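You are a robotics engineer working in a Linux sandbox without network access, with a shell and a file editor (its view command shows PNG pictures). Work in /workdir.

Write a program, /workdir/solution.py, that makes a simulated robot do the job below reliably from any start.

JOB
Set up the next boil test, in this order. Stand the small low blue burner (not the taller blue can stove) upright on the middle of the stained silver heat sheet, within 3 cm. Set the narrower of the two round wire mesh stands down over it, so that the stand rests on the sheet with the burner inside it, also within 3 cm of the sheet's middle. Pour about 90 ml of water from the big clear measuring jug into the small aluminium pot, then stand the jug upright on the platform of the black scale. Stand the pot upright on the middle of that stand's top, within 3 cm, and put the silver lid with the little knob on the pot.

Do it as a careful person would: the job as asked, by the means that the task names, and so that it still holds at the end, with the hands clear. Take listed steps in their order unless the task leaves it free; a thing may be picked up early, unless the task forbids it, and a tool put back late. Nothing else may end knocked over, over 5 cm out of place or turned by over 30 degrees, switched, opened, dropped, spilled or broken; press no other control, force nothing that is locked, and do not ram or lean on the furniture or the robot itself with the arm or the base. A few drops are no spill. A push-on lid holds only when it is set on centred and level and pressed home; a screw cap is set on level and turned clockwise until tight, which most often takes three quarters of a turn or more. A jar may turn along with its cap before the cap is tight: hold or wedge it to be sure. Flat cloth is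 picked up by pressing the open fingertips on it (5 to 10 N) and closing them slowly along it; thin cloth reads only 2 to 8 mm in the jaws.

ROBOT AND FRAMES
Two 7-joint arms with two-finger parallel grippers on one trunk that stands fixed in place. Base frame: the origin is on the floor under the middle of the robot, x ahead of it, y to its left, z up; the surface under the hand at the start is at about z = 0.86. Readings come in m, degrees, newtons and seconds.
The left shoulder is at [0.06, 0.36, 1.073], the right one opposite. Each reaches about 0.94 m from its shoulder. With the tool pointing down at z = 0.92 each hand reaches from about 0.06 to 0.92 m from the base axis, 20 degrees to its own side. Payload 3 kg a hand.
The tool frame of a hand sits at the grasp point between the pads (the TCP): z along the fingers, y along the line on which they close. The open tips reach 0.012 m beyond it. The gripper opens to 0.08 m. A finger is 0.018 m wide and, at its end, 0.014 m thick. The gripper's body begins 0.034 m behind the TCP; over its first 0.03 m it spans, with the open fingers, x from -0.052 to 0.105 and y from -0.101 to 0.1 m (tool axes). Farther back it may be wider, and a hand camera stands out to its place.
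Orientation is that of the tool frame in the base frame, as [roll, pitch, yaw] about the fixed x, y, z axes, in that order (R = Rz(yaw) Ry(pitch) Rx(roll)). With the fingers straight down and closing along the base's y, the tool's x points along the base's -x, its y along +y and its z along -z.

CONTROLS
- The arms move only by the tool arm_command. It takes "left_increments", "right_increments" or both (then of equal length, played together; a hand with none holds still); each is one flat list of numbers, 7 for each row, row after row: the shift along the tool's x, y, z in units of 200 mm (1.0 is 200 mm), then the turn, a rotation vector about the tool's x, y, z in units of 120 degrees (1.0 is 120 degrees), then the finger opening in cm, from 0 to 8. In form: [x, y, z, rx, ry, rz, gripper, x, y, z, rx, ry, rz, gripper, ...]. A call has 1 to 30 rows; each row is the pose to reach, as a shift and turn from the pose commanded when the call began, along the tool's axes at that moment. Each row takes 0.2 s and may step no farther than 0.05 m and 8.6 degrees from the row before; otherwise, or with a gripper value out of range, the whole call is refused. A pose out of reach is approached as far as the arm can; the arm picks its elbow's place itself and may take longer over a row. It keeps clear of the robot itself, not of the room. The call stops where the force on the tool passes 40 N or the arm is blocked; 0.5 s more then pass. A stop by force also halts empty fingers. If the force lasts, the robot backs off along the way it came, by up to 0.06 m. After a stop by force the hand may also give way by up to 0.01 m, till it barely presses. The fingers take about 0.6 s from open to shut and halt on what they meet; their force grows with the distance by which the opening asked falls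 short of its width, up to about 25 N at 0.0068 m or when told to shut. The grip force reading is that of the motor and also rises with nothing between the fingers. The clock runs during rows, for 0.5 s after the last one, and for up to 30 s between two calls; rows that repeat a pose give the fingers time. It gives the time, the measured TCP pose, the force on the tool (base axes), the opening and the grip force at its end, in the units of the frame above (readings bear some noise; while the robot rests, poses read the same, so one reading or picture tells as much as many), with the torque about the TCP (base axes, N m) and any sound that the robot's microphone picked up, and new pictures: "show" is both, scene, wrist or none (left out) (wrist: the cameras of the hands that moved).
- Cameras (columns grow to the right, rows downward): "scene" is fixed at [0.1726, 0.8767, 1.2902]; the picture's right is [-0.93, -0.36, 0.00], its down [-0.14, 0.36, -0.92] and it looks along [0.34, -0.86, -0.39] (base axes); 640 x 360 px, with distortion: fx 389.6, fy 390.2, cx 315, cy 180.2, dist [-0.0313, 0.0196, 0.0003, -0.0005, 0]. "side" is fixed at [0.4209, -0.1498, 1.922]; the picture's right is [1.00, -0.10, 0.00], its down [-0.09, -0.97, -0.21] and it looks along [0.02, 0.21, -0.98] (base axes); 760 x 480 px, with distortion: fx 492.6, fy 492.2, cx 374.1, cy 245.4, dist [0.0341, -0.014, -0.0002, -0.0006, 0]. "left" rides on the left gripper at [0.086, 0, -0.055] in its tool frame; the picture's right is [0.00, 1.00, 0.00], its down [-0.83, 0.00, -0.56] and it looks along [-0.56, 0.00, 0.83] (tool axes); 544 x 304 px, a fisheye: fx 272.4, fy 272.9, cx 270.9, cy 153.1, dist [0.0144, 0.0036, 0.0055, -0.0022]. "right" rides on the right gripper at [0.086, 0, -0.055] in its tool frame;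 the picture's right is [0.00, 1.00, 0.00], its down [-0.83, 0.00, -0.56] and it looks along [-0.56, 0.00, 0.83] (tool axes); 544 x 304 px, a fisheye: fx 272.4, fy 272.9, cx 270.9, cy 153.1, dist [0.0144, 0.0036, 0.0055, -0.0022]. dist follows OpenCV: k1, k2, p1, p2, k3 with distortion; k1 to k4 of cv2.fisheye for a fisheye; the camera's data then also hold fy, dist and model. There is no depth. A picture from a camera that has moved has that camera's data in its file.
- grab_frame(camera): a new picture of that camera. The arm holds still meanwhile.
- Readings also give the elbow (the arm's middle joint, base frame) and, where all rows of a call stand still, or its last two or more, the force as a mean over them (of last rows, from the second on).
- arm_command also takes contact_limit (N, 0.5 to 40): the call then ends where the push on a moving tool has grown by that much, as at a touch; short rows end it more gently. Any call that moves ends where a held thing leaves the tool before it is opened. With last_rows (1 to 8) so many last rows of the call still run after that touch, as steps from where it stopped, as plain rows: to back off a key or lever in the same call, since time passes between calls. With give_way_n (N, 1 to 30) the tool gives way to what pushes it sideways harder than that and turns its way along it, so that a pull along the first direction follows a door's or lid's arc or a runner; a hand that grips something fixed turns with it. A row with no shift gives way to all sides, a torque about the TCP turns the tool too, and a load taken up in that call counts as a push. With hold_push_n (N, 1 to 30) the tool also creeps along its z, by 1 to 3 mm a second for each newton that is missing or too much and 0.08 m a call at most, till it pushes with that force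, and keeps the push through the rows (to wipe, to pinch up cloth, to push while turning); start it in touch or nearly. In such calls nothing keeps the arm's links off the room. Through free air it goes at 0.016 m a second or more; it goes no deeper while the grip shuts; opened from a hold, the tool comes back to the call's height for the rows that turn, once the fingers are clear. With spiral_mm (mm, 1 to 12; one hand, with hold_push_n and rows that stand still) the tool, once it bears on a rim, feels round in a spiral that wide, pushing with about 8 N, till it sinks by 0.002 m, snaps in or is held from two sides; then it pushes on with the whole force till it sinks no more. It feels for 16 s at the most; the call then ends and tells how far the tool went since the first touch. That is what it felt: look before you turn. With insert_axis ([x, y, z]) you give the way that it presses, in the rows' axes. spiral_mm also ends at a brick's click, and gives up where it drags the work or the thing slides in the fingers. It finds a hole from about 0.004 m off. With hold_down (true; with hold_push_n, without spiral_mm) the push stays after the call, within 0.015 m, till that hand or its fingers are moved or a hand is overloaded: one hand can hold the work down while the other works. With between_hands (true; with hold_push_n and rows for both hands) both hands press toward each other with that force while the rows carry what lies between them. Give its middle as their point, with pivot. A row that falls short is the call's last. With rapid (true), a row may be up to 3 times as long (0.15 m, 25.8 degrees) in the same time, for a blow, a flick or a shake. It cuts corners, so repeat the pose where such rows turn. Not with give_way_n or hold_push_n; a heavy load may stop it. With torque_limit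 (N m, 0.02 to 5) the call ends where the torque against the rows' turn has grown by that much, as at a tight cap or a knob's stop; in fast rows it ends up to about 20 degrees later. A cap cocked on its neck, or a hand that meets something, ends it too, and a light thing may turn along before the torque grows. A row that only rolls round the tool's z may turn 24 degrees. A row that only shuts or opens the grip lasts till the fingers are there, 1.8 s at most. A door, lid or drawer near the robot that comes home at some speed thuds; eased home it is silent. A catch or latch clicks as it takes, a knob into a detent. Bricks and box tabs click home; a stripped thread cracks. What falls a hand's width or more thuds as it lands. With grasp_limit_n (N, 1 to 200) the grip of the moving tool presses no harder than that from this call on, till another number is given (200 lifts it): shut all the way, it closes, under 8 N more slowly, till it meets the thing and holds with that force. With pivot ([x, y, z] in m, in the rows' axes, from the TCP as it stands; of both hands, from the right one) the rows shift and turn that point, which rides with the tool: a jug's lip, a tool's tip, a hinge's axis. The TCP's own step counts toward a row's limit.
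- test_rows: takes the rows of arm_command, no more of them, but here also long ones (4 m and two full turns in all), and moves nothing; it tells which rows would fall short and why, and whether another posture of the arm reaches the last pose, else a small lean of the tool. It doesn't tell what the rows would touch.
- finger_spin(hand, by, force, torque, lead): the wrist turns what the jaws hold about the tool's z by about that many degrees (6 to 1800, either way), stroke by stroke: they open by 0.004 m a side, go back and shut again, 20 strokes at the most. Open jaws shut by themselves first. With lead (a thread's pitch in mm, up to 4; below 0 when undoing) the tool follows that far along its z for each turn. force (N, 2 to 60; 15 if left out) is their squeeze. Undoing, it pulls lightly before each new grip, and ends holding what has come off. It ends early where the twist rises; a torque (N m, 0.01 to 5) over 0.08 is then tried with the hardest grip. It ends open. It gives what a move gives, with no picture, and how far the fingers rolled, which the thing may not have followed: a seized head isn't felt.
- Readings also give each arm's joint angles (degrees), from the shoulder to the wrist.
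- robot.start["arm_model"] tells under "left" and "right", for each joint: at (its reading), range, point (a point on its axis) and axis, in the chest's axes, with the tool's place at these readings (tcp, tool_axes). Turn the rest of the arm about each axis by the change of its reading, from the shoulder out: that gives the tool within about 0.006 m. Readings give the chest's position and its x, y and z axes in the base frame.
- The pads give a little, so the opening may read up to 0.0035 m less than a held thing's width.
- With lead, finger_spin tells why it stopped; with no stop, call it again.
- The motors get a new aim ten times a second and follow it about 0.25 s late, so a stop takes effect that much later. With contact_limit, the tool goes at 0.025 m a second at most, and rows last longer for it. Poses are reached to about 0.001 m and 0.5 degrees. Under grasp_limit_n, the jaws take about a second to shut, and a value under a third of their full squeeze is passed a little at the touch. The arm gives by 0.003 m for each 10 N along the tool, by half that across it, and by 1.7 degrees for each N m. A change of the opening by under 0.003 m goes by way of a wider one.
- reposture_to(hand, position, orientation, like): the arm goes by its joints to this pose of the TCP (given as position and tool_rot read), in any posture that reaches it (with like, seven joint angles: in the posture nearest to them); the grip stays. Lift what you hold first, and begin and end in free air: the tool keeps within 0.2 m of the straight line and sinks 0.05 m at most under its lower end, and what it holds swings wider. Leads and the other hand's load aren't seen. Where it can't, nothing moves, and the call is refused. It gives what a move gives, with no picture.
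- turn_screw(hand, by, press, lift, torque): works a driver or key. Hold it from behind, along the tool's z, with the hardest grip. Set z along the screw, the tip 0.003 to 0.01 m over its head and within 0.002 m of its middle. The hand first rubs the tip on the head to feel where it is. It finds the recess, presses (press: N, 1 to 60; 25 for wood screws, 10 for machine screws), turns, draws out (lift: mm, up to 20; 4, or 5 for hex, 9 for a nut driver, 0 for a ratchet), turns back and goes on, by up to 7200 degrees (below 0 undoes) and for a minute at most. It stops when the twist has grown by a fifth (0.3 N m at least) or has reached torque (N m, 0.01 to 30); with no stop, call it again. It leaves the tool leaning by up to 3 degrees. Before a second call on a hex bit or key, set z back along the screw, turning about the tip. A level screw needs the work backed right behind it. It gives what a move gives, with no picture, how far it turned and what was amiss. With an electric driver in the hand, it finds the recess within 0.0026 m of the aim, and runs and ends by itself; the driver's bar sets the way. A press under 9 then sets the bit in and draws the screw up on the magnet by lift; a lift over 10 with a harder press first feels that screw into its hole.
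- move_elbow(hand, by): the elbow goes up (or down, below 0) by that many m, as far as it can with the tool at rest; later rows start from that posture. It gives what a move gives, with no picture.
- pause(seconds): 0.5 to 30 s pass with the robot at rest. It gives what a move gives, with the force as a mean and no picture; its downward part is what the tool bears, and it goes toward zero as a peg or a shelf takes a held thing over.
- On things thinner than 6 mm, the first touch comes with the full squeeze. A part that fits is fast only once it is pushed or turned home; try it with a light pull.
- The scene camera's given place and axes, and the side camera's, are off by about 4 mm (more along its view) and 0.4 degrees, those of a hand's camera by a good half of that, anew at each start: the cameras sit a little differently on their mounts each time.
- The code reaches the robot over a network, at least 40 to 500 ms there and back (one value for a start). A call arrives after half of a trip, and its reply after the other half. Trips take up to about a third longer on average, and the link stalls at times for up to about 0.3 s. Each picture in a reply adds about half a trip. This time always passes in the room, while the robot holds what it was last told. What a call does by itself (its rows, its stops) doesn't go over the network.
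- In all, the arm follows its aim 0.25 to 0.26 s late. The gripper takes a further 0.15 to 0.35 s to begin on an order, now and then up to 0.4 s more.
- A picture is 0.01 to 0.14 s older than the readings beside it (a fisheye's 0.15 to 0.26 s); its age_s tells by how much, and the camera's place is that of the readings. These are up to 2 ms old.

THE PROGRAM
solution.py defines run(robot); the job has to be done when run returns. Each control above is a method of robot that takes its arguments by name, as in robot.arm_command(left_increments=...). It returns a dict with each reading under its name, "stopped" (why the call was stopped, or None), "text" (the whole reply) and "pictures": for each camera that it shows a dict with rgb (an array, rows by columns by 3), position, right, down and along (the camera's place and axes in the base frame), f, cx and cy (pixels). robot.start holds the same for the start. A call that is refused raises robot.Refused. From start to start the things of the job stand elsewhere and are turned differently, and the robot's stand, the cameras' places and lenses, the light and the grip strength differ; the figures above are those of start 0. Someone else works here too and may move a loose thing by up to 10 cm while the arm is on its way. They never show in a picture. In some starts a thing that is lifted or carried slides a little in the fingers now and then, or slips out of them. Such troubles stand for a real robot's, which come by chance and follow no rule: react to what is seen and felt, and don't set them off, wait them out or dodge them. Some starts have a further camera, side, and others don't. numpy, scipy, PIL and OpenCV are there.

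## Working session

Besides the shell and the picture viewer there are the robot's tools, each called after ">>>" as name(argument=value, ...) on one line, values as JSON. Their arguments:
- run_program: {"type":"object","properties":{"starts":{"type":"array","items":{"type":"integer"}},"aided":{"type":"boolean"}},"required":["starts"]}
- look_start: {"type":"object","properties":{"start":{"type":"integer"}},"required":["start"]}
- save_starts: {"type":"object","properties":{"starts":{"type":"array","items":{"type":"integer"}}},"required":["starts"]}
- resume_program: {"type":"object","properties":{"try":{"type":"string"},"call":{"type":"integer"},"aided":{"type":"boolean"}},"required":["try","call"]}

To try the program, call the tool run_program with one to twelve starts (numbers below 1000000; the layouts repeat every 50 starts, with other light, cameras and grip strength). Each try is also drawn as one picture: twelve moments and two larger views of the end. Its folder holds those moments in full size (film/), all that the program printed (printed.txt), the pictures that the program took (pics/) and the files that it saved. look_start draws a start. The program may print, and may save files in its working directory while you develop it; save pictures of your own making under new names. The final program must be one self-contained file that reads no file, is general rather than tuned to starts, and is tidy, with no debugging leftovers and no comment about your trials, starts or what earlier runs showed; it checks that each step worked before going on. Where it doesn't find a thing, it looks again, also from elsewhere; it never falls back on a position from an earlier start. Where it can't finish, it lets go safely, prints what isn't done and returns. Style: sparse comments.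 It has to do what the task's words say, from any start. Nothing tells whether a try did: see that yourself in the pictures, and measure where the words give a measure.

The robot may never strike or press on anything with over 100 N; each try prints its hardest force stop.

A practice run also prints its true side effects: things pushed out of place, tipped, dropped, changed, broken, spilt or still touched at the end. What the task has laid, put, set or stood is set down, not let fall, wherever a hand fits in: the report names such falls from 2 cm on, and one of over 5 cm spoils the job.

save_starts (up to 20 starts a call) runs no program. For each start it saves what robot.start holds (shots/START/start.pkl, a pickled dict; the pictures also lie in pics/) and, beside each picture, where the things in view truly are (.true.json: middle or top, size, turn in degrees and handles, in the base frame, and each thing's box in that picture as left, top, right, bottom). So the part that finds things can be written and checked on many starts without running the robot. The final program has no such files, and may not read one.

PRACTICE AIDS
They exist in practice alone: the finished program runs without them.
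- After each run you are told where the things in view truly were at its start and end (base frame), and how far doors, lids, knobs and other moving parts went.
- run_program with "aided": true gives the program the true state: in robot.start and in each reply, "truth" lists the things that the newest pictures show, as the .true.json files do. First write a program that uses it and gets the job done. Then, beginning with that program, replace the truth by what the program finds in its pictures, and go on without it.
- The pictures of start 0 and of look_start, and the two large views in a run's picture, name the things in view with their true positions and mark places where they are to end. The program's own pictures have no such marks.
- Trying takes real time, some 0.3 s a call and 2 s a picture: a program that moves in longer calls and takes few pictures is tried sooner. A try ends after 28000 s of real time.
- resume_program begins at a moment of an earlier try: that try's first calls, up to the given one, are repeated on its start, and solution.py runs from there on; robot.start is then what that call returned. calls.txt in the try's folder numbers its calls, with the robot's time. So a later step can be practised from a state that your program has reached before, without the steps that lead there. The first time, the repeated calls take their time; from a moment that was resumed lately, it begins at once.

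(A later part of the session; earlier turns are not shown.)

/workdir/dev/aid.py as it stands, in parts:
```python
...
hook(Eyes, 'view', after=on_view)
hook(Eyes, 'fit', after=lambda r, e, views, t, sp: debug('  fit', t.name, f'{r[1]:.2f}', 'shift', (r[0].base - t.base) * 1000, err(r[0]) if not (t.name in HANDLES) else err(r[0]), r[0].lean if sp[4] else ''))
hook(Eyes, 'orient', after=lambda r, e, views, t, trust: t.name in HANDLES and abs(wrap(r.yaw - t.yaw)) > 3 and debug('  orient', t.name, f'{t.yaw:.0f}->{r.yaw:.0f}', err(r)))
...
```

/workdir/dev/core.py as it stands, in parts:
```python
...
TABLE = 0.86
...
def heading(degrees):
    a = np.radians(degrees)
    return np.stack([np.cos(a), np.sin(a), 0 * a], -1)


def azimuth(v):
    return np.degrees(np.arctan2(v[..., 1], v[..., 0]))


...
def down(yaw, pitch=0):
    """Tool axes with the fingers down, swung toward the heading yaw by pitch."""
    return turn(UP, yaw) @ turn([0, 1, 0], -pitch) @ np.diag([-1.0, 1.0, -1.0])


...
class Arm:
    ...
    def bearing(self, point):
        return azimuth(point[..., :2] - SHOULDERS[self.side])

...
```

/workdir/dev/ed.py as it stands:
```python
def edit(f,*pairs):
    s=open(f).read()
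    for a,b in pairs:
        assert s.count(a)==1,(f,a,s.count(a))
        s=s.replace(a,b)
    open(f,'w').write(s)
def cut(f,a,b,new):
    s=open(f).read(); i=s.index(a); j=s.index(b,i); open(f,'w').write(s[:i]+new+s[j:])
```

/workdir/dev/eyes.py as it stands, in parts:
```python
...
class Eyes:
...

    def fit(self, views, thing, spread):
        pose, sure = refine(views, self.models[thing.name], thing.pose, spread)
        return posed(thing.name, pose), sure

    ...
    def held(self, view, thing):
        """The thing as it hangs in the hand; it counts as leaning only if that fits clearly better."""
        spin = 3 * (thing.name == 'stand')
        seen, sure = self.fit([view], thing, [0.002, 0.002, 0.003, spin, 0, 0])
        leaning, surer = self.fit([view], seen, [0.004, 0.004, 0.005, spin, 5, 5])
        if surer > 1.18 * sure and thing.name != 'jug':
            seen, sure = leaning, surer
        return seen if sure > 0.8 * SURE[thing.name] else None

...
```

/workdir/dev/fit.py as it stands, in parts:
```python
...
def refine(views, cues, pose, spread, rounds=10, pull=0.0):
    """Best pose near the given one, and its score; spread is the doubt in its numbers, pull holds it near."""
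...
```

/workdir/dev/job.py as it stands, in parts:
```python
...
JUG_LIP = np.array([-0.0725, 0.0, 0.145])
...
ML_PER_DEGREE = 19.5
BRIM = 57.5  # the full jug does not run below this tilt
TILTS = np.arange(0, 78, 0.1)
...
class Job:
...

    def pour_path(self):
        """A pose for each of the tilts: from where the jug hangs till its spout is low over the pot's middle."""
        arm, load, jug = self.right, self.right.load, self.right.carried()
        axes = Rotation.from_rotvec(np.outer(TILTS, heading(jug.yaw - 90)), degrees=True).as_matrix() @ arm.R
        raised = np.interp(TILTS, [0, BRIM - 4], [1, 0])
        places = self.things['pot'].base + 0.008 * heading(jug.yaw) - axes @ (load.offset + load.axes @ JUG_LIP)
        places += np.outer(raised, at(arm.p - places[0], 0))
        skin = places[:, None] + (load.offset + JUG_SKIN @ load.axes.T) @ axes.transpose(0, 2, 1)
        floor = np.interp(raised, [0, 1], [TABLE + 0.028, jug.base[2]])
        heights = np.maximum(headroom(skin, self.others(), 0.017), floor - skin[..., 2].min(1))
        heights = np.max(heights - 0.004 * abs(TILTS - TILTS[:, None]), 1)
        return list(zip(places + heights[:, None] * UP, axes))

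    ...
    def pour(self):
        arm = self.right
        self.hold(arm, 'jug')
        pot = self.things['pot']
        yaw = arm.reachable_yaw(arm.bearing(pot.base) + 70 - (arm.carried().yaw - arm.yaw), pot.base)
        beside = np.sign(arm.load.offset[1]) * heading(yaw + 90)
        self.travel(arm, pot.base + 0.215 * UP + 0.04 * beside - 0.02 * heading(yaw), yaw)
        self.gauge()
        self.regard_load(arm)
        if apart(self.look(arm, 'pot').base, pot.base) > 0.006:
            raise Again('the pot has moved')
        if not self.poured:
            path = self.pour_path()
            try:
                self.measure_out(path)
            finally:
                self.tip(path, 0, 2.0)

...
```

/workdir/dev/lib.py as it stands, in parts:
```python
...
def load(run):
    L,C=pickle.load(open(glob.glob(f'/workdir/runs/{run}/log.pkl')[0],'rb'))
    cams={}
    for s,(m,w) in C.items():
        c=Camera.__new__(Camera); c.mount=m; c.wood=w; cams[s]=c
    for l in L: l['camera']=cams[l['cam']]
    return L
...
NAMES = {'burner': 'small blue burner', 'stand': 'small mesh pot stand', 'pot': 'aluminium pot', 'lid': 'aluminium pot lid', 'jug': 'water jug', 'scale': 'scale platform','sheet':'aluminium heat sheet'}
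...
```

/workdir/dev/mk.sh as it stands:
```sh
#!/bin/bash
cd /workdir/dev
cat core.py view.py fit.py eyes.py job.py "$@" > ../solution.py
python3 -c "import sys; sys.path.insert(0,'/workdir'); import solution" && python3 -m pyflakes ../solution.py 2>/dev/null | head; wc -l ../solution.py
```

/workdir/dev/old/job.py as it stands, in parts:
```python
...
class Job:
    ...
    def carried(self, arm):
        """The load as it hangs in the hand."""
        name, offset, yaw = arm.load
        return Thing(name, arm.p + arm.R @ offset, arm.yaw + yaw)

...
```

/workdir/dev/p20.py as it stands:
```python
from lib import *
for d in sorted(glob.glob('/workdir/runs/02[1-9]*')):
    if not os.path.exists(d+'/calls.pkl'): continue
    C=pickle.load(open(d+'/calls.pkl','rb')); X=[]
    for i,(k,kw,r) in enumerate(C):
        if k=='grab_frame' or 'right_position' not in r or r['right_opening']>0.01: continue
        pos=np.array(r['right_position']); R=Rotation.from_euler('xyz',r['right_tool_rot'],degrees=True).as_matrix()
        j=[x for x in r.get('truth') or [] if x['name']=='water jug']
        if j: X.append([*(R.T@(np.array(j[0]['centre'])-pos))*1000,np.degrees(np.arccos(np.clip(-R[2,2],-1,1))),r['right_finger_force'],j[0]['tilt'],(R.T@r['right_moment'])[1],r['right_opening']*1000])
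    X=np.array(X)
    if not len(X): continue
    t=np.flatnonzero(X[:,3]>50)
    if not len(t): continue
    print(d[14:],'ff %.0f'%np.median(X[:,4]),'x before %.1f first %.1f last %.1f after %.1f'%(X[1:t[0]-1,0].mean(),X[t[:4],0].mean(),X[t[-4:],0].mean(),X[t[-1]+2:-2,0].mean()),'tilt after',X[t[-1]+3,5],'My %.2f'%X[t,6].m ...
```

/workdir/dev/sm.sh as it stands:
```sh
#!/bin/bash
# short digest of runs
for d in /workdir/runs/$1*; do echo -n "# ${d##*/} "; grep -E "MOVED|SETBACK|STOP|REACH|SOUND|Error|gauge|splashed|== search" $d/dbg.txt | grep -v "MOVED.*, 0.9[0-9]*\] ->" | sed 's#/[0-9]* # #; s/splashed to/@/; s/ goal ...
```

```bash
cd /workdir/dev; python3 - <<'EOF'
from ed import *
edit('eyes.py',("""    def fit(self, views, thing, spread):
        pose, sure = refine(views, self.models[thing.name], thing.pose, spread)""","""    def fit(self, views, thing, spread, pull=0.0):
        pose, sure = refine(views, self.models[thing.name], thing.pose, spread, pull=pull)"""),
("[0.002, 0.002, 0.003, spin, 0, 0])","[0.002, 0.002, 0.003, spin, 0, 0], 0.008)"),
("[0.004, 0.004, 0.005, spin, 5, 5])","[0.004, 0.004, 0.005, spin, 5, 5], 0.002)"))
edit('aid.py',("after=lambda r, e, views, t, sp: debug","after=lambda r, e, views, t, sp, pull=0: debug"))
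edit('job.py',("BRIM = 57.5","BRIM = 58.3"),
("""    def pour_path(self):""",'''    def lip(self):
        """The spout's tip in the tool frame. Tipping toward it from the fingers twists the jug little in them."""
        return self.right.load.offset + self.right.load.axes @ JUG_LIP

    def pour_path(self):'''),
("""        arm, load, jug = self.right, self.right.load, self.right.carried()
        axes = Rotation.from_rotvec(np.outer(TILTS, heading(jug.yaw - 90)), degrees=True).as_matrix() @ arm.R
""","""        arm, load, way = self.right, self.right.load, azimuth(self.right.R @ self.lip())
        axes = Rotation.from_rotvec(np.outer(TILTS, heading(way + 90)), degrees=True).as_matrix() @ arm.R
"""),
("self.things['pot'].base + 0.008 * heading(jug.yaw) - axes @ (load.offset + load.axes @ JUG_LIP)","self.things['pot'].base - 0.006 * heading(way) - axes @ self.lip()"),
("[TABLE + 0.028, jug.base[2]]","[TABLE + 0.028, arm.carried().base[2]]"),
("arm.bearing(pot.base) + 70 - (arm.carried().yaw - arm.yaw), pot.base)","arm.bearing(pot.base) - 110 - azimuth(down(0) @ self.lip()), pot.base)"))
EOF
./mk.sh aid.py
```

```text
1291 ../solution.py
```

>>> run_program(starts=[13,16,17,18,19,25,27,81], aided=true)

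```text
start 13: the program ran to its end; ended at 651 s after 217 calls; force stops 0; side effects: none; picture: runs/023_start13/film.png
truly, at the start (base frame, m): small blue burner middle [0.399, 0.296, 0.871], turned 22.0 degrees; aluminium heat sheet middle [0.694, 0.129, 0.861], turned -90.0 degrees; small mesh pot stand middle [0.739, 0.168, 0.88], turned -62.0 degrees; water jug middle [0.43, -0.08, 0.932], turned 119.0 degrees; aluminium pot middle [0.711, 0.063, 0.891], turned -90.0 degrees; scale platform top [0.512, -0.32, 0.878], turned -90.0 degrees; small mesh pot stand top top [0.739, 0.168, 0.898], turned -90.0 degrees; aluminium pot lid middle [0.435, 0.384, 0.87], turned 70.0 degrees; enamel mug middle [0.7, -0.37, 0.9], turned -120.0 degrees; white bottle cap middle [0.74, -0.245, 0.867], turned -90.0 degrees; kit bin lid middle [0.938, -0.125, 1.023], turned to -0.0 degrees (shut 0.0, open 110.0); thermometer probe middle [0.856, 0.022, 0.981], turned -90.0 degrees; black digital scale middle [0.49, -0.32, 0.869], turned -90.0 degrees; scale power button middle [0.432, -0.277, 0.876], slid to -0.0 (shut 0.0, open 0.002); thermometer power button middle [0.847, -0.285, 0.888], slid to -0.0 (shut 0.0, open 0.002); teaspoon middle [0.605, -0.4, 0.867], turned -87.0 degrees
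truly, at the end (base frame, m): small blue burner middle [0.687, 0.128, 0.873], turned 16.0 degrees; aluminium heat sheet middle [0.694, 0.129, 0.861], turned -90.0 degrees; small mesh pot stand middle [0.685, 0.129, 0.88], turned -63.0 degrees; water jug middle [0.51, -0.305, 0.95], turned 91.0 degrees; aluminium pot middle [0.689, 0.127, 0.928], turned -89.0 degrees; small mesh pot stand top top [0.685, 0.129, 0.898], turned -91.0 degrees; aluminium pot lid middle [0.684, 0.126, 0.966], turned 69.0 degrees; scale tare button middle [0.432, -0.363, 0.876], slid to -0.0 (shut 0.0, open 0.002); scale power button middle [0.432, -0.277, 0.876], slid to -0.0 (shut 0.0, open 0.002); black digital scale middle [0.49, -0.32, 0.869], turned -90.0 degrees; teaspoon middle [0.605, -0.4, 0.867], turned -87.0 degrees; lighter trigger middle [0.617, 0.59, 0.881], slid to -0.0 (shut 0.0, open 0.003); sponge middle [0.64, -0.565, 0.876]; green long lighter middle [0.619, 0.563, 0.87], turned -86.0 degrees; enamel mug middle [0.7, -0.37, 0.9], turned -120.0 degrees; square mesh trivet middle [0.695, 0.395, 0.861], turned -82.0 degrees
truly, parts that move: kit bin lid turns from 0 (shut) to 110 (open) degrees: -0 at the start, -0 to -0 on the way, -0 at the end; scale power button slides from 0 (shut) to 2 (open) mm: -0 at the start, -0 to -0 on the way, -0 at the end; thermometer power button slides from 0 (shut) to 2 (open) mm: -0 at the start, -0 to -0 on the way, -0 at the end; scale tare button slides from 0 (shut) to 2 (open) mm: -0 at the start, -0 to -0 on the way, -0 at the end; lighter trigger slides from 0 (shut) to 3 (open) mm: -0 at the start, -0 to -0 on the way, -0 at the end; stopwatch start button slides from 0 (shut) to 2 (open) mm: -0 at the start, -0 to -0 on the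 way, -0 at the end
The boil test is set up.
Water poured, by weight: 99 ml
651/1327 end water 99.2 setbacks []

start 16: the program ran to its end; ended at 594 s after 217 calls; force stops 0; side effects: none; picture: runs/023_start16/film.png
truly, at the start (base frame, m): small blue burner middle [0.478, 0.283, 0.871], turned 13.0 degrees; aluminium heat sheet middle [0.694, 0.179, 0.861], turned -90.0 degrees; small mesh pot stand middle [0.739, 0.218, 0.88], turned -62.0 degrees; water jug middle [0.466, -0.073, 0.932], turned -93.0 degrees; aluminium pot middle [0.711, 0.113, 0.891], turned -90.0 degrees; scale platform top [0.512, -0.27, 0.878], turned -90.0 degrees; small mesh pot stand top top [0.739, 0.218, 0.898], turned -90.0 degrees; aluminium pot lid middle [0.519, 0.076, 0.87], turned -84.0 degrees; scale power button middle [0.432, -0.227, 0.876], slid to -0.0 (shut 0.0, open 0.002); black digital scale middle [0.49, -0.27, 0.869], turned -90.0 degrees; white bottle cap middle [0.74, -0.195, 0.867], turned -90.0 degrees; scale tare button middle [0.432, -0.313, 0.876], slid to -0.0 (shut 0.0, open 0.002); enamel mug middle [0.7, -0.32, 0.9], turned -120.0 degrees; square mesh trivet middle [0.695, 0.445, 0.861], turned -82.0 degrees; thermometer probe middle [0.856, 0.072, 0.981], turned -90.0 degrees; teaspoon middle [0.605, -0.35, 0.867], turned -87.0 degrees
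truly, at the end (base frame, m): small blue burner middle [0.685, 0.179, 0.873], turned 13.0 degrees; aluminium heat sheet middle [0.694, 0.179, 0.861], turned -90.0 degrees; small mesh pot stand middle [0.685, 0.179, 0.88], turned -62.0 degrees; water jug middle [0.513, -0.257, 0.95], turned 86.0 degrees; aluminium pot middle [0.689, 0.174, 0.928], turned -125.0 degrees; scale platform top [0.512, -0.27, 0.878], turned -90.0 degrees; small mesh pot stand top top [0.685, 0.179, 0.898], turned -90.0 degrees; aluminium pot lid middle [0.684, 0.177, 0.966], turned -85.0 degrees; scale tare button middle [0.432, -0.313, 0.876], slid to -0.0 (shut 0.0, open 0.002); scale power button middle [0.432, -0.227, 0.876], slid to -0.0 (shut 0.0, open 0.002); black digital scale middle [0.49, -0.27, 0.869], turned -90.0 degrees; teaspoon middle [0.605, -0.35, 0.867], turned -87.0 degrees; sponge middle [0.64, -0.515, 0.876]
truly, parts that move: scale power button slides from 0 (shut) to 2 (open) mm: -0 at the start, -0 to -0 on the way, -0 at the end; scale tare button slides from 0 (shut) to 2 (open) mm: -0 at the start, -0 to -0 on the way, -0 at the end; lighter trigger slides from 0 (shut) to 3 (open) mm: -0 at the start, -0 to -0 on the way, -0 at the end; thermometer power button slides from 0 (shut) to 2 (open) mm: -0 at the start, -0 to -0 on the way, -0 at the end; kit bin lid turns from 0 (shut) to 110 (open) degrees: -0 at the start, -0 to -0 on the way, -0 at the end
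The boil test is set up.
Water poured, by weight: 92 ml
594/1231 end water 91.9 setbacks []

start 17: the program ran to its end; ended at 758 s after 218 calls; force stops 0; side effects: none; picture: runs/023_start17/film.png
truly, at the start (base frame, m): small blue burner middle [0.434, 0.198, 0.871], turned -124.0 degrees; aluminium heat sheet middle [0.744, 0.13, 0.861], turned -90.0 degrees; small mesh pot stand middle [0.789, 0.168, 0.88], turned -62.0 degrees; water jug middle [0.508, -0.04, 0.932], turned -48.0 degrees; aluminium pot middle [0.761, 0.063, 0.891], turned -90.0 degrees; scale platform top [0.562, -0.32, 0.878], turned -90.0 degrees; small mesh pot stand top top [0.789, 0.168, 0.898], turned -90.0 degrees; aluminium pot lid middle [0.414, 0.297, 0.87], turned 2.0 degrees; scale power button middle [0.482, -0.277, 0.876], slid to -0.0 (shut 0.0, open 0.002); black digital scale middle [0.54, -0.32, 0.869], turned -90.0 degrees; white bottle cap middle [0.79, -0.245, 0.867], turned -90.0 degrees; thermometer probe middle [0.906, 0.022, 0.981], turned -90.0 degrees; enamel mug middle [0.75, -0.37, 0.9], turned -120.0 degrees; scale tare button middle [0.482, -0.363, 0.876], slid to -0.0 (shut 0.0, open 0.002); clear water bottle middle [0.902, 0.029, 0.958], turned -90.0 degrees; kit bin lid middle [0.989, -0.125, 1.023], turned to -0.0 degrees (shut 0.0, open 110.0)
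truly, at the end (base frame, m): small blue burner middle [0.736, 0.129, 0.873], turned -94.0 degrees; aluminium heat sheet middle [0.744, 0.13, 0.861], turned -90.0 degrees; small mesh pot stand middle [0.738, 0.131, 0.88], turned -62.0 degrees; water jug middle [0.554, -0.308, 0.95], turned 119.0 degrees; aluminium pot middle [0.739, 0.123, 0.928], turned -155.0 degrees; scale platform top [0.562, -0.32, 0.878], turned -90.0 degrees; small mesh pot stand top top [0.738, 0.131, 0.898], turned -90.0 degrees; aluminium pot lid middle [0.737, 0.128, 0.966], turned 2.0 degrees; scale tare button middle [0.482, -0.363, 0.876], slid to -0.0 (shut 0.0, open 0.002); scale power button middle [0.482, -0.277, 0.876], slid to -0.0 (shut 0.0, open 0.002); black digital scale middle [0.54, -0.32, 0.869], turned -90.0 degrees; teaspoon middle [0.655, -0.4, 0.867], turned -87.0 degrees; lighter trigger middle [0.667, 0.59, 0.881], slid to -0.0 (shut 0.0, open 0.003)
truly, parts that move: scale power button slides from 0 (shut) to 2 (open) mm: -0 at the start, -0 to -0 on the way, -0 at the end; scale tare button slides from 0 (shut) to 2 (open) mm: -0 at the start, -0 to -0 on the way, -0 at the end; kit bin lid turns from 0 (shut) to 110 (open) degrees: -0 at the start, -0 to -0 on the way, -0 at the end; lighter trigger slides from 0 (shut) to 3 (open) mm: -0 at the start, -0 to -0 on the way, -0 at the end
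The boil test is set up.
Water poured, by weight: 95 ml
758/1487 end water 95.5 setbacks []

start 18: the program ran to its end; ended at 734 s after 245 calls; force stops 0; side effects: none; picture: runs/023_start18/film.png
truly, at the start (base frame, m): small blue burner middle [0.511, 0.127, 0.871], turned -43.0 degrees; aluminium heat sheet middle [0.744, 0.179, 0.861], turned -90.0 degrees; small mesh pot stand middle [0.789, 0.218, 0.88], turned -62.0 degrees; water jug middle [0.513, -0.112, 0.932], turned 178.0 degrees; aluminium pot middle [0.761, 0.113, 0.891], turned -90.0 degrees; scale platform top [0.562, -0.27, 0.878], turned -90.0 degrees; small mesh pot stand top top [0.789, 0.218, 0.898], turned -90.0 degrees; aluminium pot lid middle [0.413, 0.194, 0.87], turned -99.0 degrees; scale power button middle [0.482, -0.227, 0.876], slid to -0.0 (shut 0.0, open 0.002); black digital scale middle [0.54, -0.27, 0.869], turned -90.0 degrees; square mesh trivet middle [0.745, 0.445, 0.861], turned -82.0 degrees; white bottle cap middle [0.79, -0.195, 0.867], turned -90.0 degrees; scale tare button middle [0.482, -0.313, 0.876], slid to -0.0 (shut 0.0, open 0.002); enamel mug middle [0.75, -0.32, 0.9], turned -120.0 degrees; thermometer probe middle [0.906, 0.072, 0.981], turned -90.0 degrees; teaspoon middle [0.655, -0.35, 0.867], turned -87.0 degrees
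truly, at the end (base frame, m): small blue burner middle [0.738, 0.177, 0.873], turned -40.0 degrees; aluminium heat sheet middle [0.745, 0.179, 0.861], turned -90.0 degrees; small mesh pot stand middle [0.736, 0.18, 0.88], turned -63.0 degrees; water jug middle [0.562, -0.255, 0.95], turned 91.0 degrees; aluminium pot middle [0.741, 0.172, 0.928], turned -155.0 degrees; scale platform top [0.562, -0.27, 0.878], turned -90.0 degrees; small mesh pot stand top top [0.736, 0.18, 0.898], turned -91.0 degrees; aluminium pot lid middle [0.738, 0.177, 0.966], turned -102.0 degrees; scale tare button middle [0.482, -0.313, 0.876], slid to -0.0 (shut 0.0, open 0.002); scale power button middle [0.482, -0.227, 0.876], slid to -0.0 (shut 0.0, open 0.002); black digital scale middle [0.54, -0.27, 0.869], turned -90.0 degrees; teaspoon middle [0.655, -0.35, 0.867], turned -87.0 degrees; sponge middle [0.69, -0.515, 0.876]
truly, parts that move: scale power button slides from 0 (shut) to 2 (open) mm: -0 at the start, -0 to -0 on the way, -0 at the end; scale tare button slides from 0 (shut) to 2 (open) mm: -0 at the start, -0 to -0 on the way, -0 at the end; lighter trigger slides from 0 (shut) to 3 (open) mm: -0 at the start, -0 to -0 on the way, -0 at the end; thermometer power button slides from 0 (shut) to 2 (open) mm: -0 at the start, -0 to -0 on the way, -0 at the end
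Trying again: the left arm stopped: stopped in row 10 (left hand): the held thing left the tool; the commanded pose is now the measured one
The boil test is set up.
Water poured, by weight: 100 ml
734/1470 end water 99.9 setbacks ['the left arm stopped: stopped in row 10 (left hand): the hel']

start 19: the program ran to its end; ended at 600 s after 221 calls; force stops 0; side effects: none; picture: runs/023_start19/film.png
truly, at the start (base frame, m): small blue burner middle [0.464, 0.038, 0.871], turned 20.0 degrees; aluminium heat sheet middle [0.694, 0.129, 0.861], turned -90.0 degrees; small mesh pot stand middle [0.739, 0.168, 0.88], turned -62.0 degrees; water jug middle [0.39, -0.154, 0.932], turned -18.0 degrees; aluminium pot middle [0.711, 0.063, 0.891], turned -90.0 degrees; scale platform top [0.512, -0.32, 0.878], turned -90.0 degrees; small mesh pot stand top top [0.739, 0.168, 0.898], turned -90.0 degrees; aluminium pot lid middle [0.372, 0.096, 0.87], turned 32.0 degrees; scale power button middle [0.432, -0.277, 0.876], slid to -0.0 (shut 0.0, open 0.002); black digital scale middle [0.49, -0.32, 0.869], turned -90.0 degrees; scale tare button middle [0.432, -0.363, 0.876], slid to -0.0 (shut 0.0, open 0.002); white bottle cap middle [0.74, -0.245, 0.867], turned -90.0 degrees; enamel mug middle [0.7, -0.37, 0.9], turned -120.0 degrees; thermometer probe middle [0.856, 0.022, 0.981], turned -90.0 degrees; square mesh trivet middle [0.695, 0.395, 0.861], turned -82.0 degrees; teaspoon middle [0.605, -0.4, 0.867], turned -87.0 degrees
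truly, at the end (base frame, m): small blue burner middle [0.684, 0.129, 0.873], turned 20.0 degrees; aluminium heat sheet middle [0.694, 0.129, 0.861], turned -90.0 degrees; small mesh pot stand middle [0.684, 0.131, 0.88], turned -61.0 degrees; water jug middle [0.504, -0.307, 0.95], turned 119.0 degrees; aluminium pot middle [0.689, 0.128, 0.928], turned -95.0 degrees; scale platform top [0.512, -0.32, 0.878], turned -90.0 degrees; small mesh pot stand top top [0.684, 0.131, 0.898], turned -89.0 degrees; aluminium pot lid middle [0.684, 0.129, 0.966], turned 32.0 degrees; scale tare button middle [0.432, -0.363, 0.876], slid to -0.0 (shut 0.0, open 0.002); scale power button middle [0.432, -0.277, 0.876], slid to -0.0 (shut 0.0, open 0.002); black digital scale middle [0.49, -0.32, 0.869], turned -90.0 degrees; teaspoon middle [0.605, -0.4, 0.867], turned -87.0 degrees; lighter trigger middle [0.617, 0.59, 0.881], slid to -0.0 (shut 0.0, open 0.003); sponge middle [0.64, -0.565, 0.876]; green long lighter middle [0.619, 0.563, 0.87], turned -86.0 degrees; enamel mug middle [0.7, -0.37, 0.9], turned -120.0 degrees
truly, parts that move: scale power button slides from 0 (shut) to 2 (open) mm: -0 at the start, -0 to -0 on the way, -0 at the end; scale tare button slides from 0 (shut) to 2 (open) mm: -0 at the start, -0 to -0 on the way, -0 at the end; lighter trigger slides from 0 (shut) to 3 (open) mm: -0 at the start, -0 to -0 on the way, -0 at the end; kit bin lid turns from 0 (shut) to 110 (open) degrees: -0 at the start, -0 to -0 on the way, -0 at the end; thermometer power button slides from 0 (shut) to 2 (open) mm: -0 at the start, -0 to -0 on the way, -0 at the end
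Trying again: the pot has moved
The boil test is set up.
Water poured, by weight: 92 ml
600/1597 end water 92.4 setbacks ['the pot has moved']

start 25: the program ran to its end; ended at 595 s after 213 calls; force stops 0; side effects: none; picture: runs/023_start25/film.png
truly, at the start (base frame, m): small blue burner middle [0.53, 0.115, 0.871], turned -112.0 degrees; aluminium heat sheet middle [0.744, 0.229, 0.861], turned -90.0 degrees; small mesh pot stand middle [0.789, 0.268, 0.88], turned -62.0 degrees; water jug middle [0.562, -0.062, 0.932], turned -166.0 degrees; aluminium pot middle [0.761, 0.163, 0.891], turned -90.0 degrees; scale platform top [0.562, -0.22, 0.878], turned -90.0 degrees; small mesh pot stand top top [0.789, 0.268, 0.898], turned -90.0 degrees; aluminium pot lid middle [0.476, 0.362, 0.87], turned -37.0 degrees; scale power button middle [0.482, -0.177, 0.876], slid to -0.0 (shut 0.0, open 0.002); black digital scale middle [0.54, -0.22, 0.869], turned -90.0 degrees; white bottle cap middle [0.79, -0.145, 0.867], turned -90.0 degrees; enamel mug middle [0.75, -0.27, 0.9], turned -120.0 degrees; scale tare button middle [0.482, -0.263, 0.876], slid to -0.0 (shut 0.0, open 0.002); teaspoon middle [0.655, -0.3, 0.867], turned -87.0 degrees; thermometer probe middle [0.906, 0.122, 0.981], turned -90.0 degrees; kit bin lid middle [0.988, -0.025, 1.023], turned to -0.0 degrees (shut 0.0, open 110.0)
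truly, at the end (base frame, m): small blue burner middle [0.736, 0.228, 0.873], turned -97.0 degrees; aluminium heat sheet middle [0.744, 0.229, 0.861], turned -90.0 degrees; small mesh pot stand middle [0.734, 0.229, 0.88], turned -63.0 degrees; water jug middle [0.556, -0.207, 0.95], turned 111.0 degrees; aluminium pot middle [0.742, 0.231, 0.928], turned -91.0 degrees; scale platform top [0.562, -0.22, 0.878], turned -90.0 degrees; small mesh pot stand top top [0.734, 0.229, 0.898], turned -91.0 degrees; aluminium pot lid middle [0.737, 0.231, 0.966], turned -37.0 degrees; scale tare button middle [0.482, -0.263, 0.876], slid to -0.0 (shut 0.0, open 0.002); scale power button middle [0.482, -0.177, 0.876], slid to -0.0 (shut 0.0, open 0.002); black digital scale middle [0.54, -0.22, 0.869], turned -90.0 degrees; teaspoon middle [0.655, -0.3, 0.867], turned -87.0 degrees; sponge middle [0.69, -0.465, 0.876]
truly, parts that move: scale power button slides from 0 (shut) to 2 (open) mm: -0 at the start, -0 to -0 on the way, -0 at the end; scale tare button slides from 0 (shut) to 2 (open) mm: -0 at the start, -0 to -0 on the way, -0 at the end; kit bin lid turns from 0 (shut) to 110 (open) degrees: -0 at the start, -0 to -0 on the way, -0 at the end; thermometer power button slides from 0 (shut) to 2 (open) mm: -0 at the start, -0 to -0 on the way, -0 at the end; thermometer unit button slides from 0 (shut) to 2 (open) mm: -0 at the start, -0 to -0 on the way, -0 at the end; lighter trigger slides from 0 (shut) to 3 (open) mm: -0 at the start, -0 to -0 on the way, -0 at the end
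The boil test is set up.
Water poured, by weight: 85 ml
595/1216 end water 85.5 setbacks []

start 27: the program ran to its end; ended at 669 s after 224 calls; force stops 0; side effects: none; picture: runs/023_start27/film.png
truly, at the start (base frame, m): small blue burner middle [0.42, 0.134, 0.871], turned 51.0 degrees; aluminium heat sheet middle [0.694, 0.229, 0.861], turned -90.0 degrees; small mesh pot stand middle [0.739, 0.268, 0.88], turned -62.0 degrees; water jug middle [0.454, -0.01, 0.932], turned -175.0 degrees; aluminium pot middle [0.711, 0.163, 0.891], turned -90.0 degrees; scale platform top [0.512, -0.22, 0.878], turned -90.0 degrees; small mesh pot stand top top [0.739, 0.268, 0.898], turned -90.0 degrees; aluminium pot lid middle [0.438, 0.458, 0.87], turned -8.0 degrees; thermometer probe middle [0.856, 0.122, 0.981], turned -90.0 degrees; white bottle cap middle [0.74, -0.145, 0.867], turned -90.0 degrees; kit bin lid middle [0.938, -0.025, 1.023], turned to -0.0 degrees (shut 0.0, open 110.0); enamel mug middle [0.7, -0.27, 0.9], turned -120.0 degrees; black digital scale middle [0.49, -0.22, 0.869], turned -90.0 degrees; scale power button middle [0.432, -0.177, 0.876], slid to -0.0 (shut 0.0, open 0.002); thermometer power button middle [0.847, -0.185, 0.888], slid to -0.0 (shut 0.0, open 0.002); braided probe lead middle [0.863, 0.112, 0.937]
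truly, at the end (base frame, m): small blue burner middle [0.685, 0.228, 0.873], turned 80.0 degrees; aluminium heat sheet middle [0.694, 0.229, 0.861], turned -90.0 degrees; small mesh pot stand middle [0.684, 0.228, 0.88], turned -62.0 degrees; water jug middle [0.513, -0.205, 0.95], turned 81.0 degrees; aluminium pot middle [0.689, 0.233, 0.928], turned -76.0 degrees; scale platform top [0.512, -0.22, 0.878], turned -90.0 degrees; small mesh pot stand top top [0.684, 0.228, 0.898], turned -90.0 degrees; aluminium pot lid middle [0.683, 0.232, 0.966], turned -9.0 degrees; scale tare button middle [0.432, -0.263, 0.876], slid to -0.0 (shut 0.0, open 0.002); black digital scale middle [0.49, -0.22, 0.869], turned -90.0 degrees; scale power button middle [0.432, -0.177, 0.876], slid to -0.0 (shut 0.0, open 0.002); teaspoon middle [0.605, -0.3, 0.867], turned -87.0 degrees; sponge middle [0.64, -0.465, 0.876]
truly, parts that move: kit bin lid turns from 0 (shut) to 110 (open) degrees: -0 at the start, -0 to -0 on the way, -0 at the end; scale power button slides from 0 (shut) to 2 (open) mm: -0 at the start, -0 to -0 on the way, -0 at the end; thermometer power button slides from 0 (shut) to 2 (open) mm: -0 at the start, -0 to -0 on the way, -0 at the end; scale tare button slides from 0 (shut) to 2 (open) mm: -0 at the start, -0 to -0 on the way, -0 at the end; thermometer unit button slides from 0 (shut) to 2 (open) mm: -0 at the start, -0 to -0 on the way, -0 at the end; lighter trigger slides from 0 (shut) to 3 (open) mm: -0 at the start, -0 to -0 on the way, -0 at the end; stopwatch start button slides from 0 (shut) to 2 (open) mm: -0 at the start, -0 to -0 on the way, -0 at the end
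Trying again: the lid has moved
The boil test is set up.
Water poured, by weight: 90 ml
669/1308 end water 90.4 setbacks ['the lid has moved']

start 81: the program ran to its end; ended at 669 s after 240 calls; force stops 0; side effects: none; picture: runs/023_start81/film.png
truly, at the start (base frame, m): small blue burner middle [0.461, 0.366, 0.871], turned -5.0 degrees; aluminium heat sheet middle [0.644, 0.179, 0.861], turned -90.0 degrees; small mesh pot stand middle [0.689, 0.218, 0.88], turned -62.0 degrees; water jug middle [0.335, -0.113, 0.932], turned 165.0 degrees; aluminium pot middle [0.661, 0.113, 0.891], turned -90.0 degrees; scale platform top [0.462, -0.27, 0.878], turned -90.0 degrees; small mesh pot stand top top [0.689, 0.218, 0.898], turned -90.0 degrees; aluminium pot lid middle [0.405, 0.165, 0.87], turned 120.0 degrees; kit bin lid middle [0.888, -0.075, 1.023], turned to -0.0 degrees (shut 0.0, open 110.0); white bottle cap middle [0.69, -0.195, 0.867], turned -90.0 degrees; enamel mug middle [0.65, -0.32, 0.9], turned -120.0 degrees; thermometer probe middle [0.806, 0.072, 0.981], turned -90.0 degrees; thermometer power button middle [0.797, -0.235, 0.888], slid to -0.0 (shut 0.0, open 0.002); thermometer unit button middle [0.797, -0.265, 0.888], slid to -0.0 (shut 0.0, open 0.002); lid middle [0.86, -0.35, 0.967], turned -100.0 degrees; yellow digital thermometer middle [0.815, -0.243, 0.873], turned -90.0 degrees
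truly, at the end (base frame, m): small blue burner middle [0.635, 0.177, 0.873], turned -5.0 degrees; aluminium heat sheet middle [0.644, 0.179, 0.861], turned -90.0 degrees; small mesh pot stand middle [0.634, 0.177, 0.88], turned -63.0 degrees; water jug middle [0.46, -0.258, 0.95], turned 96.0 degrees; aluminium pot middle [0.638, 0.178, 0.928], turned -85.0 degrees; scale platform top [0.462, -0.27, 0.878], turned -90.0 degrees; small mesh pot stand top top [0.634, 0.177, 0.898], turned -91.0 degrees; aluminium pot lid middle [0.633, 0.177, 0.966], turned 120.0 degrees; scale tare button middle [0.382, -0.313, 0.876], slid to -0.0 (shut 0.0, open 0.002); black digital scale middle [0.44, -0.27, 0.869], turned -90.0 degrees; scale power button middle [0.382, -0.227, 0.876], slid to -0.0 (shut 0.0, open 0.002); teaspoon middle [0.555, -0.35, 0.867], turned -87.0 degrees; sponge middle [0.59, -0.515, 0.876]; lighter trigger middle [0.567, 0.64, 0.881], slid to -0.0 (shut 0.0, open 0.003); enamel mug middle [0.65, -0.32, 0.9], turned -120.0 degrees; square mesh trivet middle [0.645, 0.445, 0.861], turned -82.0 degrees
truly, parts that move: kit bin lid turns from 0 (shut) to 110 (open) degrees: -0 at the start, -0 to -0 on the way, -0 at the end; thermometer power button slides from 0 (shut) to 2 (open) mm: -0 at the start, -0 to -0 on the way, -0 at the end; thermometer unit button slides from 0 (shut) to 2 (open) mm: -0 at the start, -0 to -0 on the way, -0 at the end; scale power button slides from 0 (shut) to 2 (open) mm: -0 at the start, -0 to -0 on the way, -0 at the end; scale tare button slides from 0 (shut) to 2 (open) mm: -0 at the start, -0 to -0 on the way, -0 at the end; lighter trigger slides from 0 (shut) to 3 (open) mm: -0 at the start, -0 to -0 on the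 way, -0 at the end
Trying again: the left arm stopped: stopped in row 4 (left hand): the held thing left the tool; the commanded pose is now the measured one
Trying again: the pot slipped out
The boil test is set up.
Water poured, by weight: 94 ml
669/1376 end water 93.8 setbacks ['the left arm stopped: stopped in row 4 (left hand): the held', 'the pot slipped out']
```

```bash
cd /workdir/dev; ./sm.sh 023 100; python3 p20.py | tail -8; for s in 18 81; do grep -B5 -A12 -m1 STOP ../runs/023_start$s/dbg.txt | grep -v " pic " | cut -c1-130; done
```

```text
# 023_start13 350 0.0;372 @ 63.02;434 50.3;446 @ 65.38;508 99.2;647    MOVED small mesh pot stand [0.685, 0.126, 0.88] -> [0.685, 0.129, 0.88] -63.0 0; lid err [0.1 0.9 0.5] tilt 2 
# 023_start16 327 0.0;345 @ 62.85;406 38.9;416 @ 65.53;477 91.9; lid err [0.3 0.2 0.5] tilt 1 
# 023_start17 378 0.0;401 @ 62.77;463 46.6;474 @ 64.9;536 82.7;545 @ 65.18;607 95.5; lid err [-0.3 -0.2  0.5] tilt 3 
# 023_start18 338 0.0;358 @ 63.01;420 46.4;429 @ 65.02;490 80.5;500 @ 65.67;562 99.9;617 STOP stopped in row 10 (left hand): the held thing left the tool; the commanded pose is now the ;617 SETBACK the left arm stopped: stopped in row 10 (left hand): the held thing left the tool; the c;623 == search pot;729    MOVED small mesh pot stand [0.736, 0.177, 0.88] -> [0.736, 0.18, 0.88] -63.0 0; lid err [0.2 1.2 0.5] tilt 3 
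# 023_start19 84    MOVED aluminium pot [0.711, 0.063, 0.891] -> [0.622, 0.047, 0.891] -95.0 0;84 SETBACK the pot has moved;324 0.0;343 @ 62.99;404 39.9;415 @ 65.58;476 92.4; lid err [0.6 0.  0.5] tilt 1 
# 023_start25 320 0.0;339 @ 63.03;400 53.3;409 @ 64.83;470 85.5; lid err [0.1 1.2 0.5] tilt 2 
# 023_start27 354 0.0;375 @ 62.83;437 36.9;448 @ 65.54;509 90.4;607    MOVED aluminium pot lid [0.438, 0.458, 0.87] -> [0.416, 0.361, 0.87] -9.0 0;607 SETBACK the lid has moved; lid err [ 0.3 -0.1  0.5] tilt 2 
# 023_start81 329 0.0;351 @ 63.23;412 55.0;424 @ 65.25;485 93.8;540 STOP stopped in row 4 (left hand): the held thing left the tool; the commanded pose is now the m;540 SETBACK the left arm stopped: stopped in row 4 (left hand): the held thing left the tool; the co;554 SETBACK the pot slipped out;557 == search pot; lid err [ 0.3 -0.1  0.5] tilt 3 
023_start13 ff 44 x before -7.4 first -7.1 last -7.0 after -7.3 tilt after 0.0 My 0.07 op 2.7 2.7
023_start16 ff 27 x before -6.9 first -7.1 last -6.9 after -7.0 tilt after 1.0 My 0.07 op 3.1 3.1
023_start17 ff 23 x before -8.7 first -9.1 last -8.3 after -7.9 tilt after 0.0 My 0.07 op 3.1 3.1
023_start18 ff 34 x before -9.8 first -9.6 last -9.4 after -10.0 tilt after 0.0 My 0.07 op 2.9 3.2
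023_start19 ff 27 x before -6.8 first -6.9 last -6.7 after -6.5 tilt after 0.0 My 0.06 op 3.0 3.0
023_start25 ff 42 x before -6.2 first -6.0 last -5.3 after -5.7 tilt after 1.0 My 0.07 op 3.4 2.8
023_start27 ff 33 x before -6.7 first -7.1 last -7.1 after -7.1 tilt after 1.0 My 0.06 op 2.7 2.8
023_start81 ff 40 x before -6.8 first -6.4 last -6.1 after -6.4 tilt after 0.0 My 0.07 op 2.8 2.9
601/1266   fit pot 0.63 shift [-0.4 -0.1  0. ] err [-0.1  0.5  0.3] -8d tilt 0 
610/1277 fingers 0 0.0622 None
613/1283   fit pot 0.65 shift [-0.9  3.8  1.8] err [-2.1  1.5  2.3] -9d tilt 0 
613/1283   fit pot 0.70 shift [-2.5 -1.5 -1.5] err [-4.7  0.   0.8] -9d tilt 0 [-0.5  2.6]
617/1293 STOP stopped in row 10 (left hand): the held thing left the tool; the commanded pose is now the measured one
617/1293 SETBACK the left arm stopped: stopped in row 10 (left hand): the held thing left the tool; the commanded pose is now the 
623/1300 == search pot
626/1307    MOVED aluminium pot [0.596, 0.024, 0.903] -> [0.67, 0.078, 0.891] -155.0 0
631/1314   seek pot
631/1318   fit pot 0.73 shift [-0.   0.4  0. ] err [-1.1  0.2  0.3] 30d tilt 0 
631/1318 == place_pot
639/1327   fit pot 0.56 shift [0.5 0.4 0. ] err [-0.7  0.6  0.3] 30d tilt 0 
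642/1333   fit pot 0.51 shift [ 0.  -0.4  0. ] err [-0.6  0.2  0.3] 30d tilt 0 
524/1157   fit pot 0.48 shift [-0.2 -0.2  0. ] err [-0.7 -0.4  0.3] 1d tilt 0 
534/1167 fingers 0 0.0627 None
537/1173   fit pot 0.62 shift [0.4 0.8 0.3] err [-0.1 -1.   0.5] 1d tilt 0 
537/1174   fit pot 0.64 shift [-0.9 -4.6 -0.1] err [-1.1 -5.6  0.3] 1d tilt 0 [-2.7  0.8]
540/1181 STOP stopped in row 4 (left hand): the held thing left the tool; the commanded pose is now the measured one
540/1181 SETBACK the left arm stopped: stopped in row 4 (left hand): the held thing left the tool; the commanded pose is now the m
544/1185 == place_pot
547/1190   fit stand 0.41 shift [0.3 0.2 0. ] err [ 0.1 -0.   0.3] -2d tilt 0 
547/1190 set_down pot [635.1 176.  899. ] 0
554/1198 SETBACK the pot slipped out
557/1201 == search pot
566/1214   seek pot
566/1217   fit pot 0.68 shift [0.3 0.5 0. ] err [-0.6 -1.4  0.3] -35d tilt 0 
```

```bash
cd /workdir/dev; cat > p22.py <<'EOF'
from lib import *
run,t0,t1,name=sys.argv[1],float(sys.argv[2]),float(sys.argv[3]),sys.argv[4]; side=sys.argv[5] if len(sys.argv)>5 else 'left'
for k,kw,r in pickle.load(open(f'/workdir/runs/{run}/calls.pkl','rb')):
    if 'time' in r and t0<=r['time']<=t1 and side+'_position' in r:
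        j=[(x['centre'],x['yaw'],x.get('tilt')) for x in r.get('truth') or [] if x['name']==NAMES[name]]
        print(r['time'],k[:5],len(kw.get(side+'_increments',[]))//7,r[side+'_position'],r[side+'_opening'],r[side+'_finger_force'],j,(r['stopped'] or '')[:20])
EOF
python3 p22.py 023_start81 533 556 pot;  python3 p22.py 023_start18 612 623 pot; python3 p22.py 022_start12 611 625 lid
```

```text
534.0 arm_c 6 [0.575, 0.0631, 0.9041] 0.0627 19.4 [([0.581, 0.063, 0.891], -90.0, 0)] 
535.8 arm_c 5 [0.5742, 0.063, 0.9183] 0.0627 19.7 [([0.58, 0.063, 0.905], -90.0, 0)] 
537.0 pause 0 [0.5742, 0.0627, 0.919] 0.0627 19.7 [([0.58, 0.063, 0.906], -90.0, 0)] 
540.4 arm_c 4 [0.5744, 0.0632, 0.9546] 0.0497 0.2 [([0.581, 0.073, 0.891], -90.0, 0)] stopped in row 4 (le
542.1 pause 0 [0.5744, 0.0632, 0.9546] 0.0148 0.1 [([0.581, 0.073, 0.891], -90.0, 0)] 
543.8 pause 0 [0.5744, 0.0632, 0.9547] 0.0 13.9 [([0.581, 0.073, 0.891], -90.0, 0)] 
546.0 arm_c 7 [0.6543, 0.1053, 0.9599] 0.0 13.7 [([0.581, 0.073, 0.891], -90.0, 0)] 
547.2 pause 0 [0.654, 0.1049, 0.9603] 0.0 14.3 [([0.581, 0.073, 0.891], -90.0, 0)] 
549.9 arm_c 6 [0.6343, 0.1748, 0.9553] 0.0 14.0 [([0.581, 0.073, 0.891], -90.0, 0)] 
551.1 pause 0 [0.6344, 0.1748, 0.9553] 0.0 14.0 [([0.581, 0.073, 0.891], -90.0, 0)] 
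553.6 arm_c 7 [0.6347, 0.175, 1.0207] 0.0 14.4 [([0.581, 0.073, 0.891], -90.0, 0)] 
555.4 pause 0 [0.6346, 0.175, 1.0204] 0.0 13.9 [([0.581, 0.073, 0.891], -90.0, 0)] 
612.0 arm_c 5 [0.5939, 0.0279, 0.9168] 0.0622 19.7 [([0.596, 0.023, 0.904], -154.0, 0)] 
613.2 pause 0 [0.5938, 0.028, 0.9165] 0.0622 20.3 [([0.596, 0.024, 0.903], -154.0, 0)] 
617.1 arm_c 10 [0.709, 0.1021, 0.9588] 0.0385 0.0 [([0.67, 0.078, 0.891], -155.0, 0)] stopped in row 10 (l
618.8 pause 0 [0.7089, 0.1019, 0.9587] 0.0 26.6 [([0.67, 0.078, 0.891], -155.0, 0)] 
620.9 arm_c 7 [0.7083, 0.1016, 1.0239] 0.0 26.4 [([0.67, 0.078, 0.891], -155.0, 0)] 
622.6 pause 0 [0.7085, 0.1017, 1.0237] 0.0 26.1 [([0.67, 0.078, 0.891], -155.0, 0)] 
611.2 arm_c 5 [0.365, 0.1371, 0.8983] 0.0149 14.1 [([0.364, 0.138, 0.885], -30.0, 0)] 
612.5 pause 0 [0.365, 0.1371, 0.8981] 0.0149 14.0 [([0.364, 0.138, 0.885], -30.0, 0)] 
615.6 arm_c 7 [0.3637, 0.1381, 0.9966] 0.0149 14.1 [([0.363, 0.139, 0.983], -30.0, 0)] 
618.7 arm_c 19 [0.53, 0.1357, 0.9958] 0.0 8.6 [([0.447, 0.13, 0.87], -28.0, 0)] stopped in row 11 (l
620.5 pause 0 [0.5295, 0.1353, 0.9972] 0.0 7.7 [([0.447, 0.13, 0.87], -28.0, 0)] 
622.8 arm_c 7 [0.5302, 0.136, 1.0618] 0.0 7.9 [([0.447, 0.13, 0.87], -28.0, 0)] 
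624.6 pause 0 [0.5303, 0.1359, 1.0617] 0.0 9.1 [([0.447, 0.13, 0.87], -28.0, 0)] 
```

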